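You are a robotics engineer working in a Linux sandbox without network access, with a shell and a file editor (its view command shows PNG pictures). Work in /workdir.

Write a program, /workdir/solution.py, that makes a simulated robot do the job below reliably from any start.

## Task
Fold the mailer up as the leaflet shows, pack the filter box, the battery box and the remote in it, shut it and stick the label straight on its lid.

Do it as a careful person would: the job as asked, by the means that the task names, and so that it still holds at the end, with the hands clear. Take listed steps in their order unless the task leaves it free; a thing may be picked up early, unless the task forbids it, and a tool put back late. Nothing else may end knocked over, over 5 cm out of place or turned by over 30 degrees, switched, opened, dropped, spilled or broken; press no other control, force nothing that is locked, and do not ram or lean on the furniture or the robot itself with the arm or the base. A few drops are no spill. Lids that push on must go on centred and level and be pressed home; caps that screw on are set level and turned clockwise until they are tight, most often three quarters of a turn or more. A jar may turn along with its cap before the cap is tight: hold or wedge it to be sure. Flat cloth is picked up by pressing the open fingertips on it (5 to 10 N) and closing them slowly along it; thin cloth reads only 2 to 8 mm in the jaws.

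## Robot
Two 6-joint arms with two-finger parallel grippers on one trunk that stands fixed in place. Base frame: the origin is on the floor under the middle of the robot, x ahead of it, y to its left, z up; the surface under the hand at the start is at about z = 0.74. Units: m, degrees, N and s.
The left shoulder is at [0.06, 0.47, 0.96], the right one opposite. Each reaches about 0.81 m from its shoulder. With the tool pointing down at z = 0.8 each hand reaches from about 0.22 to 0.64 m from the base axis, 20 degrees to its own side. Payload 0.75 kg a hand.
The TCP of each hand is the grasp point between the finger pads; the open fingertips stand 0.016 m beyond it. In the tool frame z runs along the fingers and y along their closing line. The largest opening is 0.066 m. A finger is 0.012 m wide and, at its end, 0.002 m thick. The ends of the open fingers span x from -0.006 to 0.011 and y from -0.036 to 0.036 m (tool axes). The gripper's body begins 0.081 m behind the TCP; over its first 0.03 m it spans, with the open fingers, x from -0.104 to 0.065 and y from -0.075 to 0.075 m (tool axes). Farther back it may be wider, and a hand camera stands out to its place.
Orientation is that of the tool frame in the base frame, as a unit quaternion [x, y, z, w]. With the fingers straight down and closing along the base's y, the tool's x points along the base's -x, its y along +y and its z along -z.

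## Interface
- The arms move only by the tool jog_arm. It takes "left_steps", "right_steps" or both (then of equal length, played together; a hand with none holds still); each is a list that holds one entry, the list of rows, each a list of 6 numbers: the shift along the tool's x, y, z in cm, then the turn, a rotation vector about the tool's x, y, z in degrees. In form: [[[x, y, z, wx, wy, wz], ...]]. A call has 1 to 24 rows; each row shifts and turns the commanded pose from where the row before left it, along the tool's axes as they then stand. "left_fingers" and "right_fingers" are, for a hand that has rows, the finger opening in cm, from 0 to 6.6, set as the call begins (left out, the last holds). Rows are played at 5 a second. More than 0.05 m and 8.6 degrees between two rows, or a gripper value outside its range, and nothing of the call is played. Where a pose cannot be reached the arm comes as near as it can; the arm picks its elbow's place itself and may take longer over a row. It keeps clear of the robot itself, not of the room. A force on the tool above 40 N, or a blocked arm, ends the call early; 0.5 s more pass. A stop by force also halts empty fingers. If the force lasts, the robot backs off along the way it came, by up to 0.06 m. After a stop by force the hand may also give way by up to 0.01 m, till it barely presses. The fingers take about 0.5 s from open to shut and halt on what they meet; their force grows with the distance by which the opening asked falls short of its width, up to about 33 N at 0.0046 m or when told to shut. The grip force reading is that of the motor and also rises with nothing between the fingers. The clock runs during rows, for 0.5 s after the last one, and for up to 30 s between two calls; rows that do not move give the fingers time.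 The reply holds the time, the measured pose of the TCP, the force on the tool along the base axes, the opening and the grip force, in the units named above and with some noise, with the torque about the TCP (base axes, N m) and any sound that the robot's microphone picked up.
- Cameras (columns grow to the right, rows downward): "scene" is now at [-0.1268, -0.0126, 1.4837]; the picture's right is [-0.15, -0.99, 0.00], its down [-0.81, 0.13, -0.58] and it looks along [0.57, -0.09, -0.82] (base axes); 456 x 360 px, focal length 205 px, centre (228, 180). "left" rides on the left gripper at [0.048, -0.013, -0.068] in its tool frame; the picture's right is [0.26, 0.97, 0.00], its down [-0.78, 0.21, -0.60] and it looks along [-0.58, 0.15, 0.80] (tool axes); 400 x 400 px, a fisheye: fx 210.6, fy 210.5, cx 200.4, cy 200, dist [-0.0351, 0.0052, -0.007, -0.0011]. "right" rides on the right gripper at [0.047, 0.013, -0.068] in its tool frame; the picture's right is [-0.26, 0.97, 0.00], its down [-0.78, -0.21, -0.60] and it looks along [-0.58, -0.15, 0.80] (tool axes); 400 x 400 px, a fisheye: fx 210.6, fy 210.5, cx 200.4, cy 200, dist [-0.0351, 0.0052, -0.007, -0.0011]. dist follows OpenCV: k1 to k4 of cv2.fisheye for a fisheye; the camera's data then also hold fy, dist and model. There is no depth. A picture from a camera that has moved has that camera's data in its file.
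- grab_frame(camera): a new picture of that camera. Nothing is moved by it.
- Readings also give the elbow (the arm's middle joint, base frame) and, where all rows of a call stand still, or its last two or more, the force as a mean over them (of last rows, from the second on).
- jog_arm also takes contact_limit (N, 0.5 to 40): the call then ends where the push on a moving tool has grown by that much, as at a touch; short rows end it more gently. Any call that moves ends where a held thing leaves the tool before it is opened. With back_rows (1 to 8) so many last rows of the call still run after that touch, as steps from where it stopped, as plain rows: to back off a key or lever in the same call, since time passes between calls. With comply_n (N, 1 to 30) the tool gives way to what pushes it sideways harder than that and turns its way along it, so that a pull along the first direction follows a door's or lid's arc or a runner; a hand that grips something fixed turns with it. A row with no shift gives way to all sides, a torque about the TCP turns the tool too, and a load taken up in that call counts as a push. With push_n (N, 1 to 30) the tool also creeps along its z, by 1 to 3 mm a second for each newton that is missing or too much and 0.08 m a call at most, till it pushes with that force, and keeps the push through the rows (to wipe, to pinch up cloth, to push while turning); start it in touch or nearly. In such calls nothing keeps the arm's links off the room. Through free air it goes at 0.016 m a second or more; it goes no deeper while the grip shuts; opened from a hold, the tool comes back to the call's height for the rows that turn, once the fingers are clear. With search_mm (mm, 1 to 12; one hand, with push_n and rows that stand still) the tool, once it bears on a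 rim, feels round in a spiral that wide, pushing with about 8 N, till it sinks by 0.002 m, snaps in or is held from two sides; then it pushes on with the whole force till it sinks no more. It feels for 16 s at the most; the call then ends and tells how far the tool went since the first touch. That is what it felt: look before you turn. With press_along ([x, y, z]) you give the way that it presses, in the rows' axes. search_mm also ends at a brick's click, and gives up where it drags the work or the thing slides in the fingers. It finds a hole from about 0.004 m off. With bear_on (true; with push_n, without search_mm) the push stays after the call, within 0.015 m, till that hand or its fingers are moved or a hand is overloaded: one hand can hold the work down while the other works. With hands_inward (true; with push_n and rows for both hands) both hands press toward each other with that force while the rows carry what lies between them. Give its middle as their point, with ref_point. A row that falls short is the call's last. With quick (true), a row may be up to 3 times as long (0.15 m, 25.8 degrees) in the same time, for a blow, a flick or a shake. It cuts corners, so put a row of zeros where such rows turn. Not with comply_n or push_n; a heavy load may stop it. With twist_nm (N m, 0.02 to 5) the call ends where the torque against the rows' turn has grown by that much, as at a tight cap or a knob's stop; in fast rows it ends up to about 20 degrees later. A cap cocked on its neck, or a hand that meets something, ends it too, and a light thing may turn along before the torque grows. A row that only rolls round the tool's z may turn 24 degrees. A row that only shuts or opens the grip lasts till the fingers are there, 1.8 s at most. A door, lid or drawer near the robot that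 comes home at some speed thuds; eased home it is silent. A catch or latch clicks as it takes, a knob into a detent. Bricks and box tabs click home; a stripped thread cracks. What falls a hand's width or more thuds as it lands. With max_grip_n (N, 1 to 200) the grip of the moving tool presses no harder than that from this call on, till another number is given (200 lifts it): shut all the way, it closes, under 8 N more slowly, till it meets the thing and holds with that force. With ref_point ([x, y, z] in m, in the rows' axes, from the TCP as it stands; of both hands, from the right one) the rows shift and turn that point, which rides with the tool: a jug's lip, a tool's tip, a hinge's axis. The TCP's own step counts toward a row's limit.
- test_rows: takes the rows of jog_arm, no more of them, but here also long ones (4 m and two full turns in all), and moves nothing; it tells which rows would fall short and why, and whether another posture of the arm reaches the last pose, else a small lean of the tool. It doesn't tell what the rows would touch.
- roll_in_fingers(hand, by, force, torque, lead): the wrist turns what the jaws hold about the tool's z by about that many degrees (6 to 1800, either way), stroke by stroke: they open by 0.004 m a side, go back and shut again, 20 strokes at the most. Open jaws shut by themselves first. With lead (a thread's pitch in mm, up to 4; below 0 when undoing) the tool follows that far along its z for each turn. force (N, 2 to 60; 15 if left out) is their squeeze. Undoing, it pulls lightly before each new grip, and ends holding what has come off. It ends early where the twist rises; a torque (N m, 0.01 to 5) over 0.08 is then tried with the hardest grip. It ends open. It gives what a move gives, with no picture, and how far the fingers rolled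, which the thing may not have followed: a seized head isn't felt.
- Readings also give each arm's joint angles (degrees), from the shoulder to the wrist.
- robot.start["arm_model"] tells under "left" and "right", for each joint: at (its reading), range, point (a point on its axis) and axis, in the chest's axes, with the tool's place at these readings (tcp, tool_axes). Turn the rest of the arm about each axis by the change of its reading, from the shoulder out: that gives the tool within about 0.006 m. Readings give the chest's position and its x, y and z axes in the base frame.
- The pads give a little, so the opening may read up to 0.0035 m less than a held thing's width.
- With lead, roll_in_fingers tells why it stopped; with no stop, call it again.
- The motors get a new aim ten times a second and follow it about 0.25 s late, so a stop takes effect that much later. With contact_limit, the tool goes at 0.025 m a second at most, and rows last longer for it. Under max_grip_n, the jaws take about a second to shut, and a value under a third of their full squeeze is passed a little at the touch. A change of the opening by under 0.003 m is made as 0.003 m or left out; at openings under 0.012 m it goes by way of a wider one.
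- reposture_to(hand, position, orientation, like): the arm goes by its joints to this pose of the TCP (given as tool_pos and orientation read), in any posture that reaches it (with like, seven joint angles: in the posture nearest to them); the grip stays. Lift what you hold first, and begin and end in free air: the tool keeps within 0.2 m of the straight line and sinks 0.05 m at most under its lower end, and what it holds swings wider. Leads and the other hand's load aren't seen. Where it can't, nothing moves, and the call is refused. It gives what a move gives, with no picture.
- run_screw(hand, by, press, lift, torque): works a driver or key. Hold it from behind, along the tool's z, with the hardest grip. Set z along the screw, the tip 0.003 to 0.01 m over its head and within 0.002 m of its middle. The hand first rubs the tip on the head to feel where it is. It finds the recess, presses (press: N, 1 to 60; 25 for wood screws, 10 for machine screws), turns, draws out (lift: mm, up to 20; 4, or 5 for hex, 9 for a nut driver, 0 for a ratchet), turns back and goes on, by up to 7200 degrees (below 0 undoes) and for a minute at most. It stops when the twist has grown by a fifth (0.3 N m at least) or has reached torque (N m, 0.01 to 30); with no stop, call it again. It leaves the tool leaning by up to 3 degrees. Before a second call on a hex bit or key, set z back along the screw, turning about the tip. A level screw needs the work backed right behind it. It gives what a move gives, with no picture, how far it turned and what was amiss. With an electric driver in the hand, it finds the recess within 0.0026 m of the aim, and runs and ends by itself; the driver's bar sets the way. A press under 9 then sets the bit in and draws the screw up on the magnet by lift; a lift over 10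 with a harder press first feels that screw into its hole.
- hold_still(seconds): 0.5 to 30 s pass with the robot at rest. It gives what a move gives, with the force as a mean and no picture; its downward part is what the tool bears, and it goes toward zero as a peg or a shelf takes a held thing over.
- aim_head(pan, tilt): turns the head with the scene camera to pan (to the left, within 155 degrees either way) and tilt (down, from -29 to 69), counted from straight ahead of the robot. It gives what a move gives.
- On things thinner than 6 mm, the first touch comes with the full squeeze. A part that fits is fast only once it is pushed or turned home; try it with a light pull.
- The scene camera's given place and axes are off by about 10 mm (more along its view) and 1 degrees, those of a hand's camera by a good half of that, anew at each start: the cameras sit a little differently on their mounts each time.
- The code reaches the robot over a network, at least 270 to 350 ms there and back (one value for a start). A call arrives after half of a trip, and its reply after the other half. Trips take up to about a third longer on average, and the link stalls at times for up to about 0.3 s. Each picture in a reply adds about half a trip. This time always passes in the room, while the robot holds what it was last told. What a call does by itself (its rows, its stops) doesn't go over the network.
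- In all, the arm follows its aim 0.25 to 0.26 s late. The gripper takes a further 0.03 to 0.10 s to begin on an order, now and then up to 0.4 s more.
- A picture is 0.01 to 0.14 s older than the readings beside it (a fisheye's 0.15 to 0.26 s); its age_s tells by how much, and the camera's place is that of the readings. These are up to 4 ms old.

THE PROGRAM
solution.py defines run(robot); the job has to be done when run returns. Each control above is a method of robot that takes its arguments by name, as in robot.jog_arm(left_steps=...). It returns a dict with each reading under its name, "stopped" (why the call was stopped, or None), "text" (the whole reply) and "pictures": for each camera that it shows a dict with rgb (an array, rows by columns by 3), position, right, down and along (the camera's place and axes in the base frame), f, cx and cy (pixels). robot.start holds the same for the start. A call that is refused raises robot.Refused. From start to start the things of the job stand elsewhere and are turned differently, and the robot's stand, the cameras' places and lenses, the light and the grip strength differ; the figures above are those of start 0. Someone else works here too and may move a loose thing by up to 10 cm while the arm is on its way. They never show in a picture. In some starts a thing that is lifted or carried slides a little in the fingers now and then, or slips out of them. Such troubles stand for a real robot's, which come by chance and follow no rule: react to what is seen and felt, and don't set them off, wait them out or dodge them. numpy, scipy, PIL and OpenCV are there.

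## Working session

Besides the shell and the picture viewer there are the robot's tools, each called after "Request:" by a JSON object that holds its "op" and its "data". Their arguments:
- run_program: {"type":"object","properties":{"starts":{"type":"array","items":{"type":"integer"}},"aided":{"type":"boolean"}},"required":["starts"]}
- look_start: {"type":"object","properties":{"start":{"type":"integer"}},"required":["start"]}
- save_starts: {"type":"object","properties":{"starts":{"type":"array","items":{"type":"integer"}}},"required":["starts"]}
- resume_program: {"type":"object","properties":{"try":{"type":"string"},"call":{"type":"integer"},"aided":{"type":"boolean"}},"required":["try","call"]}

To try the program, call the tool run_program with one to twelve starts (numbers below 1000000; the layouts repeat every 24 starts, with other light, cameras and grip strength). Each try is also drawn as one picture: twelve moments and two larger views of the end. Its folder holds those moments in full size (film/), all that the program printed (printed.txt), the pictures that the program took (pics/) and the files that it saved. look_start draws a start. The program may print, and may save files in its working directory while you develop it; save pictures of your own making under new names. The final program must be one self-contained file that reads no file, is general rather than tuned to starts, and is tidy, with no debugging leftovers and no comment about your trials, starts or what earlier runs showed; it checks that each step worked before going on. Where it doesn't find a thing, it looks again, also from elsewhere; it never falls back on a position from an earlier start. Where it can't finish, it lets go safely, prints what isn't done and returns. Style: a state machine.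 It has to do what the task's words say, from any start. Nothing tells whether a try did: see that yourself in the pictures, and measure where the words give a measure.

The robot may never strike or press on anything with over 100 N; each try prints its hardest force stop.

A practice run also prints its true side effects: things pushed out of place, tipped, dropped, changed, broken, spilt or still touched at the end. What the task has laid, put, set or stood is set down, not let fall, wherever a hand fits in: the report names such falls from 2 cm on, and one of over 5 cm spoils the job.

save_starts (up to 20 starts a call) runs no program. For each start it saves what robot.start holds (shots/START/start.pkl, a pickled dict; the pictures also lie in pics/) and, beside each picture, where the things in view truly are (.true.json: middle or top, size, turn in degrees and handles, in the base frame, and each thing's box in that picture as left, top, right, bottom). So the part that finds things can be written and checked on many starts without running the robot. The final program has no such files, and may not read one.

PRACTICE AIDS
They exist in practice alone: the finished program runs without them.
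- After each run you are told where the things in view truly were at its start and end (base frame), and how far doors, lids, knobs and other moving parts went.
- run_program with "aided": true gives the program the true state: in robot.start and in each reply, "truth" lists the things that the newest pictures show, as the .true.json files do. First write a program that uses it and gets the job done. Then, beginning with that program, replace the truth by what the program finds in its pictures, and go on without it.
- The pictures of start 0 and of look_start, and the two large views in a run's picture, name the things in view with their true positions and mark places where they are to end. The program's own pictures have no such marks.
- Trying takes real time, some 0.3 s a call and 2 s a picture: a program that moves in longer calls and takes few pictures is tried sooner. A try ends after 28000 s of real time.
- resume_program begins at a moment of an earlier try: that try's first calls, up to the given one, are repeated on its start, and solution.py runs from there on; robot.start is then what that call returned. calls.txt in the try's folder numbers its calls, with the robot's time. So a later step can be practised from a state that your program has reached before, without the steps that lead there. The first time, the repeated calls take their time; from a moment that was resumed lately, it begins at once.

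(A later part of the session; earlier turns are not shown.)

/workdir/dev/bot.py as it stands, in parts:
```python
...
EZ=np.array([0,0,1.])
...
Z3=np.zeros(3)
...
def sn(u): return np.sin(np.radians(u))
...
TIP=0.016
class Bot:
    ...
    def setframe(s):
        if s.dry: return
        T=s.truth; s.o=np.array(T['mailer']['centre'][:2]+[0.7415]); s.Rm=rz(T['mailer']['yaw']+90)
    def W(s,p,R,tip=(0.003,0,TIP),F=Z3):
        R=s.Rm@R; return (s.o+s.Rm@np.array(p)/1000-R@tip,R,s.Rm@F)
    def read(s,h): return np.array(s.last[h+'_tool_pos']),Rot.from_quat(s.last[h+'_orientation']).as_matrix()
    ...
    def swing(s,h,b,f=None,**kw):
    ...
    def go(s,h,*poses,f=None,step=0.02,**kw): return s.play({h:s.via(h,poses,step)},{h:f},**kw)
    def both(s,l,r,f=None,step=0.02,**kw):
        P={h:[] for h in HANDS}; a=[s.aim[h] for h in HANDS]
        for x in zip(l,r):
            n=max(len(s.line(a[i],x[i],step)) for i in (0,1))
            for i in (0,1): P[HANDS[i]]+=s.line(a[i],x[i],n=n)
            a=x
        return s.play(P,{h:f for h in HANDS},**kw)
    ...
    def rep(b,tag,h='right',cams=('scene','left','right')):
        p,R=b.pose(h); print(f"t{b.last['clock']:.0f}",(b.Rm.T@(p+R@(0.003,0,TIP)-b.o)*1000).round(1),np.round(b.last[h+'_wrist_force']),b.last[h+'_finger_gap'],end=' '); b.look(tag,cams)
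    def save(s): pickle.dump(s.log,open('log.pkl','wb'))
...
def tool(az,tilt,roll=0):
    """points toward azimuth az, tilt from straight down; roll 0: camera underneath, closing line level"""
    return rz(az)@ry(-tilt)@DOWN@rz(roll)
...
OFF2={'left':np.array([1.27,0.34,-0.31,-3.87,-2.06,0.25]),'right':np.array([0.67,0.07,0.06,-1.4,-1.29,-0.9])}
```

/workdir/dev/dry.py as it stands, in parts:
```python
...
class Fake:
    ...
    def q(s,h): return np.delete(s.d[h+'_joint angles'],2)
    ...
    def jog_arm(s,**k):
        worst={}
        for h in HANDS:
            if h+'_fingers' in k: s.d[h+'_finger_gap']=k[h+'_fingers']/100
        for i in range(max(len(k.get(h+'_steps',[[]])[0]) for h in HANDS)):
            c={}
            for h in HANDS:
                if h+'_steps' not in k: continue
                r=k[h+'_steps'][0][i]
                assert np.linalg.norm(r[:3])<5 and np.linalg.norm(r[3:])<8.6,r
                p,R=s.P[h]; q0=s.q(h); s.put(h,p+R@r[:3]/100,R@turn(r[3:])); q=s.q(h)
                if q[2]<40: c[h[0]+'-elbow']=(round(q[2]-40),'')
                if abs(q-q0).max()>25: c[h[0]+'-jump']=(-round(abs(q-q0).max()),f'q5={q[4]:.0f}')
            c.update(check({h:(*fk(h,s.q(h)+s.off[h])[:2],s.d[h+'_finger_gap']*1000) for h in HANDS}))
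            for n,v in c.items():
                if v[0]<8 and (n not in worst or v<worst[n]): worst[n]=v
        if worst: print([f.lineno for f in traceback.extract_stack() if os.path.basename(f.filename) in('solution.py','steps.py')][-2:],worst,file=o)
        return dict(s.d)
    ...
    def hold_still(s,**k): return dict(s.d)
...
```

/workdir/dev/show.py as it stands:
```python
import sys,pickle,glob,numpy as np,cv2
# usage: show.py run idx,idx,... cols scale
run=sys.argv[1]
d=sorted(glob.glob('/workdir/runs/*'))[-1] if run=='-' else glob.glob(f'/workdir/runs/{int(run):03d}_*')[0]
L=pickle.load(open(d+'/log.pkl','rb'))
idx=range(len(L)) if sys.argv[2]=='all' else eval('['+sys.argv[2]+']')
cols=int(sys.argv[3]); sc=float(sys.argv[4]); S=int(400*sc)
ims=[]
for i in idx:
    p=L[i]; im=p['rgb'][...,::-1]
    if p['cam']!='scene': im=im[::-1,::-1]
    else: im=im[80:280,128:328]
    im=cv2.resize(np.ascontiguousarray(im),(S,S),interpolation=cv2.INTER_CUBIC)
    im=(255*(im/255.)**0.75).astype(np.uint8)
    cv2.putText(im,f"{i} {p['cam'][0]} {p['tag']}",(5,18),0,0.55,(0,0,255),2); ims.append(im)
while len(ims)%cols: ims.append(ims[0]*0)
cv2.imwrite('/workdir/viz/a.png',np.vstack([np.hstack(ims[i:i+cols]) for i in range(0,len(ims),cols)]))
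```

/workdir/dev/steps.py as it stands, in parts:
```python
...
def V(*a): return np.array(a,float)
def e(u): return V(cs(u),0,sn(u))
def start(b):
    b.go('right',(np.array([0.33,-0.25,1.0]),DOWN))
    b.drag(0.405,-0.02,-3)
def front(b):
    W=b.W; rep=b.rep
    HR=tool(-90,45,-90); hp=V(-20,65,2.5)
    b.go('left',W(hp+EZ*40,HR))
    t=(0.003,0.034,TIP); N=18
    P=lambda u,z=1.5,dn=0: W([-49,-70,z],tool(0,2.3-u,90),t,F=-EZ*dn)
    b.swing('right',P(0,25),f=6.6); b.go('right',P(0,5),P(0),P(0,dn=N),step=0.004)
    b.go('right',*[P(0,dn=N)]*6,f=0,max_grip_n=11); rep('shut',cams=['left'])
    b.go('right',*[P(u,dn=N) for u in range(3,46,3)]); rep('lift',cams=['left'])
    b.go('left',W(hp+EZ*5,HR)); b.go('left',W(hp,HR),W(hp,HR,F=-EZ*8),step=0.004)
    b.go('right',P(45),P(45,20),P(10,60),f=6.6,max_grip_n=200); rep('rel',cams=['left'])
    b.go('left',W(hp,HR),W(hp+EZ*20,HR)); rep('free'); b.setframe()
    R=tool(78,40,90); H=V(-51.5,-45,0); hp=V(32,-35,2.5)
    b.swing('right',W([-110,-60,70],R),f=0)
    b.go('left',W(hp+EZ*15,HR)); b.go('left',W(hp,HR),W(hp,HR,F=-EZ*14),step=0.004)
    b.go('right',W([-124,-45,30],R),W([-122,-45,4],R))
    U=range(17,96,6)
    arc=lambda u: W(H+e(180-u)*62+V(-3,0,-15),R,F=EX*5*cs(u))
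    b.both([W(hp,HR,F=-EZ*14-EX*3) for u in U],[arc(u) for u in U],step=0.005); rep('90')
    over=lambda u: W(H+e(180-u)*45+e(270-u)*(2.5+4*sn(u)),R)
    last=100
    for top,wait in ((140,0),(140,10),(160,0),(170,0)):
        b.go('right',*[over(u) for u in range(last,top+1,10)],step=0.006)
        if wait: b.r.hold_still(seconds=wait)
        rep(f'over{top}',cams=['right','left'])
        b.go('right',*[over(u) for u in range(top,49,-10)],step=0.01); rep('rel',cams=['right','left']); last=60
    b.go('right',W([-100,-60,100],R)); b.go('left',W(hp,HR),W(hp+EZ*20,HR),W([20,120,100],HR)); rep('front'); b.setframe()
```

```bash
cd /workdir; cat > dev/o <<'E'
#!/bin/bash
d=$(ls -d /workdir/runs/* | tail -1); grep -v ' tip \[' $d/out.txt; tail -1 $d/calls.txt
[ -n "$1" ] && python /workdir/dev/show.py - "$1" ${2:-3} ${3:-1}
exit 0
E
chmod +x dev/o; dev/o -3,-2,-1
```

```text
1 dragged [0.4, -0.018, 0.742] -89.0 0 
t39 [-82.5 -70.7   0.4] [-5. -6. 13.] 0.0597 4 shut [0.399, -0.018, 0.742] -89.0 0 
t43 [-73.2 -70.5  23.5] [-15. -14.  14.] 0.0597 5 lift [0.399, -0.018, 0.741] -89.0 0 fw=44
t52 [-83.2 -71.   64.2] [13. 14. -4.] 0.0658 6 rel [0.399, -0.018, 0.741] -89.0 0 fw=21
t54 [-83.3 -71.7  64. ] [11. 12. -5.] 0.0658 7 free [0.4, -0.018, 0.742] -89.0 0 fw=21
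t78 [-54.1 -44.7  43.9] [-13.  -7.   6.] 0.0 10 90 [0.403, -0.018, 0.741] -89.0 0 fw=94
t82 [-24.6 -42.9  31.7] [-13.  -7.   8.] 0.0 13 over140 [0.403, -0.018, 0.741] -89.0 0 fw=132
t86 [-85.6 -46.6  27.7] [3. 2. 4.] 0.0 15 rel [0.403, -0.018, 0.741] -89.0 0 fw=71
t91 [-24.7 -44.5  31.7] [-12.  -8.   8.] 0.0 17 over140 [0.403, -0.018, 0.741] -89.0 0 fw=135 lfe=-1 rfe=-1
t106 [-83.9 -46.5  28.7] [2. 2. 4.] 0.0 19 rel [0.403, -0.018, 0.741] -89.0 0 fw=80 lfe=-1 rfe=-1
t112 [-21.2 -35.3  26.8] [-21. -10.  18.] 0.0 21 over160 [0.403, -0.018, 0.741] -89.0 0 fw=141 lfe=-12 rfe=-12
t117 [-84.1 -46.4  28. ] [4. 1. 5.] 0.0 23 rel [0.403, -0.018, 0.741] -89.0 0 fw=82 lfe=-1 rfe=-1
t124 [-18.4 -31.   26. ] [-24. -12.  25.] 0.0 25 over170 [0.405, -0.016, 0.741] -87.0 0 fw=142 lfe=-14 rfe=-14
t129 [-84.4 -46.8  28.3] [3. 2. 4.] 0.0 27 rel [0.405, -0.017, 0.741] -87.0 0 fw=84 lfe=-1 rfe=-1
t136 [-101.4  -62.7   96.9] [ 5.  7. -6.] 0.0 29 front [0.404, -0.018, 0.742] -87.0 0 fw=84 lfe=-1 rfe=-1
69 136.8 s grab_frame
```

```bash
cd /workdir
cat > solution.py <<'E'
import sys; sys.path.insert(0,'/workdir/dev')
from steps import *
def run(robot):
    sys.stdout=open("out.txt","w",buffering=1)
    b=Bot(robot,OFF2); W=b.W; rep=b.rep
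    try:
        HR=tool(-90,45,-90); R=tool(78,40,90); H=V(-51.5,-45,0); hp=V(32,-35,2.5)
        over=lambda u: W(H+e(180-u)*45+e(270-u)*(2.5+4*sn(u)),R)
        b.go('left',W(hp+EZ*15,HR)); b.go('left',W(hp,HR),W(hp,HR,F=-EZ*14),step=0.004)
        b.go('right',over(50))
        for top,n in ((140,1),(140,2),(140,4)):
            b.go('right',*[over(u) for u in range(60,top+1,10)],step=0.006)
            for i in range(n): b.r.hold_still(seconds=25)
            rep(f'over{top}',cams=['right','left'])
            b.go('right',*[over(u) for u in range(top,49,-10)],step=0.01); rep('rel',cams=['right','left'])
        for i in range(3): b.r.hold_still(seconds=30); rep('wait',cams=['right','left'])
        b.go('right',W([-100,-60,100],R)); b.go('left',W(hp,HR),W(hp+EZ*20,HR),W([20,120,100],HR)); rep('front'); b.setframe()
    finally: b.save()
E
```

```text
(no output)
```

Request:
{"op": "resume_program", "data": {"try": "021_start2", "call": 69, "aided": true}}

```text
start 2: the program ran to its end; ended at 458 s after 45 calls; force stops 0; side effects: none; picture: runs/022_start2/film.png
truly, at the start (base frame, m): mailer middle [0.347, 0.01, 0.741], turned -69.0 degrees; filter box middle [0.444, 0.343, 0.756], turned 108.0 degrees; mailer inside top [0.351, 0.011, 0.743], turned -69.0 degrees; battery box middle [0.368, 0.319, 0.756], turned 115.0 degrees; remote middle [0.518, 0.367, 0.756], turned 102.0 degrees; label middle [0.389, -0.322, 0.815], turned -76.0 degrees; order board middle [0.449, 0.345, 0.744], turned 108.0 degrees; mailer left lid wing middle [0.465, 0.162, 0.741], turned to 0.0 degrees (shut 90.0, open 0.0); mailer left back ear middle [0.385, 0.139, 0.741], turned to 0.0 degrees (shut 90.0, open 0.0); mailer front wall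 middle [0.27, -0.02, 0.741], turned to 0.0 degrees (shut 90.0, open 0.0); mailer left inner wall middle [0.28, 0.186, 0.741], turned to -0.0 degrees (shut 90.0, open 0.0); mailer left front ear middle [0.233, 0.081, 0.741], turned to -0.0 degrees (shut 90.0, open 0.0); mailer left wall top middle [0.292, 0.154, 0.741], turned to -0.0 degrees (shut 90.0, open 0.0); mailer right front ear middle [0.309, -0.12, 0.741], turned to -0.0 degrees (shut 90.0, open 0.0); mailer left outer wall middle [0.304, 0.122, 0.741], turned to -0.0 degrees (shut 90.0, open 0.0); mailer right outer wall middle [0.39, -0.102, 0.741], turned to -0.0 degrees (shut 90.0, open 0.0)
truly, at the end (base frame, m): mailer middle [0.404, -0.017, 0.741], turned -87.0 degrees; filter box middle [0.444, 0.343, 0.756], turned 108.0 degrees; mailer inside top [0.408, -0.017, 0.743], turned -87.0 degrees; battery box middle [0.368, 0.319, 0.756], turned 115.0 degrees; remote middle [0.518, 0.367, 0.756], turned 102.0 degrees; label middle [0.389, -0.322, 0.815], turned -76.0 degrees; mailer right front ear middle [0.355, -0.127, 0.771], turned to -0.9 degrees (shut 90.0, open 0.0); mailer left front ear middle [0.343, 0.088, 0.771], turned to -0.9 degrees (shut 90.0, open 0.0); mailer left outer wall middle [0.398, 0.103, 0.742], turned to 0.0 degrees (shut 90.0, open 0.0); mailer left wall top middle [0.396, 0.138, 0.742], turned to -0.0 degrees (shut 90.0, open 0.0); mailer front wall middle [0.349, -0.02, 0.773], turned to 83.8 degrees (shut 90.0, open 0.0); mailer left inner wall middle [0.394, 0.172, 0.742], turned to -0.0 degrees (shut 90.0, open 0.0); mailer left back ear middle [0.48, 0.095, 0.742], turned to 0.0 degrees (shut 90.0, open 0.0); mailer right outer wall middle [0.41, -0.137, 0.742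], turned to 0.0 degrees (shut 90.0, open 0.0); mailer right wall top middle [0.412, -0.172, 0.742], turned to -0.0 degrees (shut 90.0, open 0.0); mailer back wall middle [0.487, -0.013, 0.741], turned to 0.0 degrees (shut 90.0, open 0.0)
truly, parts that move: mailer left lid wing turns from 90 (shut) to 0 (open) degrees: 0 at the start, 0 to 0 on the way, 0 at the end; mailer left back ear turns from 90 (shut) to 0 (open) degrees: 0 at the start, 0 to 0 on the way, 0 at the end; mailer front wall turns from 90 (shut) to 0 (open) degrees: 0 at the start, 0 to 141.6 on the way, 83.8 at the end; mailer left inner wall turns from 90 (shut) to 0 (open) degrees: -0 at the start, -0 to -0 on the way, -0 at the end; mailer left front ear turns from 90 (shut) to 0 (open) degrees: -0 at the start, -13.8 to -0 on the way, -0.9 at the end; mailer left wall top turns from 90 (shut) to 0 (open) degrees: -0 at the start, -0 to -0 on the way, -0 at the end; mailer right front ear turns from 90 (shut) to 0 (open) degrees: -0 at the start, -13.8 to -0 on the way, -0.9 at the end; mailer left outer wall turns from 90 (shut) to 0 (open) degrees: -0 at the start, -0 to 0.1 on the way, 0 at the end
```

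```bash
cd /workdir; dev/o -3,-2,-1
```

```text
t152 [-24.9 -42.5  32.4] [-14.  -7.   8.] 0.0 1 over140 [0.404, -0.018, 0.741] -87.0 0 fw=137 lfe=-5 rfe=-5
t181 [-84.6 -46.5  29.4] [3. 2. 3.] 0.0 3 rel [0.404, -0.018, 0.741] -87.0 0 fw=84 rfe=-1
t187 [-24.6 -42.   32.6] [-14.  -8.   8.] 0.0 5 over140 [0.404, -0.017, 0.741] -87.0 0 fw=137 lfe=-5 rfe=-5
t242 [-84.2 -45.9  29.2] [3. 2. 3.] 0.0 7 rel [0.404, -0.017, 0.741] -87.0 0 fw=84 rfe=-1
t248 [-24.3 -42.8  32.7] [-14.  -8.   8.] 0.0 9 over140 [0.404, -0.017, 0.741] -87.0 0 fw=137 lfe=-5 rfe=-5
t355 [-84.9 -45.7  29.1] [4. 2. 3.] 0.0 11 rel [0.404, -0.017, 0.741] -87.0 0 fw=84 rfe=-1
t355 [-84.9 -45.7  29.1] [4. 2. 3.] 0.0 13 wait [0.404, -0.017, 0.741] -87.0 0 fw=84 rfe=-1
t355 [-84.9 -45.7  29.1] [4. 2. 3.] 0.0 15 wait [0.404, -0.017, 0.741] -87.0 0 fw=84 rfe=-1
t355 [-84.9 -45.7  29.1] [4. 2. 3.] 0.0 17 wait [0.404, -0.017, 0.741] -87.0 0 fw=84 rfe=-1
t457 [-102.7  -60.7   99. ] [ 5.  8. -6.] 0.0 19 front [0.404, -0.017, 0.741] -87.0 0 fw=84 lfe=-1 rfe=-1
114 457.9 s grab_frame
```

```bash
cd /workdir
cat >> dev/steps.py <<'E'
def about(b,p,R,pivot,Q,F=Z3,shift=Z3,tip=(0.003,0,TIP)):
    pivot=V(*pivot); return b.W(pivot+Q@(V(*p)-pivot)+shift,Q@R,tip,F=F)
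def handle(h,wall,z=32,y=45):
    s=SIDE[h]; Q=ry(wall-90); R=Q@tool(-90*s,30,180)
    return V(-51.5,0,0)+Q@V(0,s*y,32)-R[:,2]*(z-32),R
def back(b):
    W=b.W; rep=b.rep
    Hd=lambda base,z=32: about(b,*handle('right',84,z),(-51.5,0,0),ry(-base))
    b.swing('right',Hd(0,110),f=3); b.go('right',Hd(0),step=0.01); b.go('right',Hd(0),Hd(0),f=0); rep('held',cams=['left'])
    def G(base,back,lid,y=66,F=Z3): return W(V(-51.5,y,0)+103*e(base)+62.8*e(back)+65*e(lid),ry(-lid)@tool(-90,90,-90),F=F)
    b.swing('left',G(28,27,27,200),f=6.6)
    b.go('right',*[Hd(u) for u in range(3,31,3)]); rep('tilted')
    b.go('left',G(26,24,23,150),G(26,24,23),step=0.01); rep('in','left'); b.go('left',*[G(26,24,23)]*3,f=0); rep('shut','left')
    U=np.linspace(1,0,9)
    b.both([G(26*u,35-11*u,35-12*u) for u in U],[Hd(30*u) for u in U]); rep('flat','left')
    lid=lambda u: 35+(u-35)*0.28
    for top in (60,85,110,135):
        b.go('left',*[G(0,u,lid(u)) for u in range(top-20,top+1,5)]); rep(f'b{top}','left')
    b.go('left',G(0,141,65,F=-EZ*15)); b.r.hold_still(seconds=6); rep('press','left')
    b.go('left',*[G(0,u,lid(u)) for u in range(135,84,-5)]); rep('b85','left')
    b.go('left',G(0,85,49),G(0,85,49),f=4); b.go('left',G(0,85,49,170)); rep('rel','left')
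E
cat > solution.py <<'E'
import sys; sys.path.insert(0,'/workdir/dev')
from steps import *
def run(robot):
    sys.stdout=open("out.txt","w",buffering=1)
    b=Bot(robot,OFF2)
    try:
        if b.dry: start(b); front(b)
        back(b)
    finally: b.save()
E
python dev/dry.py 2
```

```text
[7, 6] {'r-elbow': (-13, '')}
[8, 46] {'r-jump': (-67, 'q5=-1')}
['dry.py:40', 'solution.py:8', 'steps.py:47', 'bot.py:88', 'bot.py:42'] Exception('limit left [ 18.982  70.393  53.153  98.993  76.734 -57.594]')
```

```bash
cd /workdir; python - <<'E'
s=open('dev/steps.py').read()
s=s.replace("def handle(h,wall,z=32,y=45):","def handle(h,wall,z=32,y=45,tilt=30):").replace("tool(-90*s,30,180)","tool(-90*s,tilt,180)")
s=s.replace("*handle('right',84,z)","*handle('right',84,z,35,12)")
s=s.replace("G(26*u,35-11*u,35-12*u)","G(26*u,55-31*u,48-25*u)").replace("lid=lambda u: 35+(u-35)*0.28","lid=lambda u: 48+(u-55)*0.2").replace("for top in (60,85,110,135)","for top in (85,110,135)").replace("85,49","85,54")
open('dev/steps.py','w').write(s)
s=open('dev/dry.py').read()
s=s.replace("                if abs(q-q0)","                if abs(q[4])<12: c[h[0]+'-sing']=(round(abs(q[4])-12),'')\n                if q[1]>66: c[h[0]+'-q2']=(round(70-q[1]),'')\n                if abs(q-q0)")
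open('dev/dry.py','w').write(s)
E
python dev/dry.py 2
```

```text
[7, 6] {'r-elbow': (-13, '')}
['dry.py:42', 'solution.py:8', 'steps.py:46', 'bot.py:88', 'bot.py:42'] Exception('limit right [ 61.606  32.929 101.907 -29.077  27.913 176.177]')
```

```bash
cd /workdir; python - <<'E'
s=open('dev/steps.py').read()
s=s.replace("tilt=30):","tilt=30,roll=180):").replace("tool(-90*s,tilt,180)","tool(-90*s,tilt,roll)").replace("z,35,12)","z,35,12,0)")
open('dev/steps.py','w').write(s)
E
python dev/dry.py 2
```

```text
[7, 6] {'r-elbow': (-13, '')}
['dry.py:42', 'solution.py:8', 'steps.py:47', 'bot.py:88', 'bot.py:42'] Exception('limit left [ 18.982  70.393  53.153  98.993  76.734 -57.594]')
```

```bash
cd /workdir; python - <<'E'
s=open('dev/steps.py').read()
s=s.replace("    def G(base,back","    b.Rm=rz(10); b.go('right',Hd(0))\n    def G(base,back")
open('dev/steps.py','w').write(s)
E
python dev/dry.py 2
```

```text
[7, 6] {'r-elbow': (-13, '')}
[8, 48] {'l-items': (-4, 'rail')}
[8, 48] {'l-items': (-1, 'rail')}
[8, 50] {'l-items': (3, 'rail')}
dry ok
```

Request:
{"op": "resume_program", "data": {"try": "021_start2", "call": 69, "aided": true}}

```text
start 2: the program ran to its end; ended at 204 s after 52 calls; force stops 0; side effects: spares mailer front is still touched; picture: runs/023_start2/film.png
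truly, at the start (base frame, m): mailer middle [0.347, 0.01, 0.741], turned -69.0 degrees; filter box middle [0.444, 0.343, 0.756], turned 108.0 degrees; mailer inside top [0.351, 0.011, 0.743], turned -69.0 degrees; battery box middle [0.368, 0.319, 0.756], turned 115.0 degrees; remote middle [0.518, 0.367, 0.756], turned 102.0 degrees; label middle [0.389, -0.322, 0.815], turned -76.0 degrees; order board middle [0.449, 0.345, 0.744], turned 108.0 degrees; mailer left lid wing middle [0.465, 0.162, 0.741], turned to 0.0 degrees (shut 90.0, open 0.0); mailer left back ear middle [0.385, 0.139, 0.741], turned to 0.0 degrees (shut 90.0, open 0.0); mailer front wall middle [0.27, -0.02, 0.741], turned to 0.0 degrees (shut 90.0, open 0.0); mailer left inner wall middle [0.28, 0.186, 0.741], turned to -0.0 degrees (shut 90.0, open 0.0); mailer left front ear middle [0.233, 0.081, 0.741], turned to -0.0 degrees (shut 90.0, open 0.0); mailer left wall top middle [0.292, 0.154, 0.741], turned to -0.0 degrees (shut 90.0, open 0.0); mailer right front ear middle [0.309, -0.12, 0.741], turned to -0.0 degrees (shut 90.0, open 0.0); mailer left outer wall middle [0.304, 0.122, 0.741], turned to -0.0 degrees (shut 90.0, open 0.0); mailer right outer wall middle [0.39, -0.102, 0.741], turned to -0.0 degrees (shut 90.0, open 0.0)
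truly, at the end (base frame, m): mailer middle [0.404, -0.019, 0.742], turned -82.0 degrees; filter box middle [0.444, 0.343, 0.756], turned 108.0 degrees; mailer inside top [0.408, -0.018, 0.743], turned -82.0 degrees; battery box middle [0.368, 0.319, 0.756], turned 115.0 degrees; label middle [0.389, -0.322, 0.815], turned -76.0 degrees; mailer front wall middle [0.35, -0.026, 0.773], turned to 84.4 degrees (shut 90.0, open 0.0); mailer right front ear middle [0.365, -0.133, 0.771], turned to -1.1 degrees (shut 90.0, open 0.0); mailer right outer wall middle [0.421, -0.138, 0.742], turned to 0.8 degrees (shut 90.0, open 0.0); mailer right wall top middle [0.426, -0.172, 0.742], turned to 0.0 degrees (shut 90.0, open 0.0); mailer left front ear middle [0.335, 0.08, 0.771], turned to -1.1 degrees (shut 90.0, open 0.0); mailer left inner wall middle [0.378, 0.168, 0.742], turned to -0.0 degrees (shut 90.0, open 0.0); mailer left back ear middle [0.47, 0.099, 0.742], turned to 0.2 degrees (shut 90.0, open 0.0); mailer left wall top middle [0.383, 0.134, 0.742], turned to 0.0 degrees (shut 90.0, open 0.0); mailer back wall middle [0.487, -0.007, 0.742], turned to -0.0 degrees (shut 90.0, open 0.0); mailer left outer wall middle [0.388, 0.1, 0.742], turned to 0.2 degrees (shut 90.0, open 0.0); mailer right back ear middle [0.5, -0.114, 0.742], turned to 0.6 degrees (shut 90.0, open 0.0)
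truly, parts that move: mailer left lid wing turns from 90 (shut) to 0 (open) degrees: 0 at the start, 0 to 0.2 on the way, 0.2 at the end; mailer left back ear turns from 90 (shut) to 0 (open) degrees: 0 at the start, 0 to 0.2 on the way, 0.2 at the end; mailer front wall turns from 90 (shut) to 0 (open) degrees: 0 at the start, 0 to 84.4 on the way, 84.4 at the end; mailer left inner wall turns from 90 (shut) to 0 (open) degrees: -0 at the start, -0 to -0 on the way, -0 at the end; mailer left front ear turns from 90 (shut) to 0 (open) degrees: -0 at the start, -1.1 to -0 on the way, -1.1 at the end; mailer left wall top turns from 90 (shut) to 0 (open) degrees: -0 at the start, -0 to -0 on the way, 0 at the end; mailer right front ear turns from 90 (shut) to 0 (open) degrees: -0 at the start, -1.1 to -0 on the way, -1.1 at the end; mailer left outer wall turns from 90 (shut) to 0 (open) degrees: -0 at the start, -0 to 0.2 on the way, 0.2 at the end
```

```bash
cd /workdir; dev/o
```

```text
t150 [-55.3 -34.3  30.9] [-6. -8.  4.] 0.0017 1 held [0.402, -0.019, 0.742] -88.0 0 fw=84 lfe=-1
t159 [-69.7 -35.3  26. ] [2. 3. 5.] 0.0017 2 tilted [0.402, -0.02, 0.742] -81.0 0 fw=54 lfe=-1 rfe=-1 row=1
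t164 [157.2  64.5  94.5] [-14.   7.   8.] 0.0655 5 in [0.402, -0.02, 0.742] -81.0 0 fw=54 rfe=-1 row=1
t168 [158.9  65.7  95.7] [ 12.  -6. -10.] 0.0 8 shut [0.402, -0.02, 0.742] -81.0 0 fw=54 rfe=-1 row=1
t172 [129.4  64.9  96.3] [ 14.  -6. -12.] 0.0 11 flat [0.403, -0.02, 0.742] -82.0 0 fw=84 lfe=-1 rfe=-1 row=1
t175 [ 94.9  65.5 112.1] [ 13.  -7. -12.] 0.0 14 b85 [0.403, -0.019, 0.742] -82.0 0 fw=84 lfe=-1 rfe=-1 row=1
t178 [ 62.7  65.7 111.6] [ 11.  -6. -11.] 0.0 17 b110 [0.404, -0.019, 0.742] -82.0 0 fw=84 lfe=-1 rbe=1 rfe=-1 row=1
t182 [ 35.8  64.9 102.2] [ 4. -1.  4.] 0.0 20 b135 [0.404, -0.019, 0.742] -82.0 0 fw=84 lfe=-1 rbe=1 rfe=-1 row=1
t185 [26.1 68.  86. ] [ 2. -1.  4.] 0.0 23 press [0.404, -0.019, 0.742] -82.0 0 fw=84 lfe=-1 rbe=1 rfe=-1 row=1
t198 [ 95.3  65.7 113.9] [-11.   5.   7.] 0.0 26 b85 [0.404, -0.019, 0.742] -82.0 0 fw=84 lfe=-1 rbe=1 rfe=-1 row=1
t203 [ 94.3 169.7 113.6] [  9.  -3. -13.] 0.04 29 rel [0.404, -0.019, 0.742] -82.0 0 fw=84 lfe=-1 rbe=1 rfe=-1 row=1
121 203.8 s grab_frame
```

```bash
cd /workdir && ls && wc -l dev/*.py && ls runs
```

```text
dev
pics
runs
shots
solution.py
start0
tools
viz
   33 dev/armfit.py
  124 dev/bot.py
   15 dev/cam.py
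   20 dev/carve.py
   31 dev/coll.py
   44 dev/dry.py
   15 dev/fric.py
   28 dev/fric2.py
   35 dev/fric3.py
   26 dev/fric4.py
   46 dev/kin.py
   24 dev/mailer.py
   47 dev/outline0.py
   50 dev/outline1.py
   25 dev/room.py
   17 dev/show.py
   56 dev/steps.py
  636 total
002_start1
004_start5
005_start5
006_start11
006_start2
006_start5
007_start11
007_start5
008_start5
009_start2
010_start2
011_start2
012_start2
013_start2
014_start2
015_start2
016_start11
016_start2
017_start2
018_start2
019_start2
020_start2
021_start2
022_start2
023_start2
```

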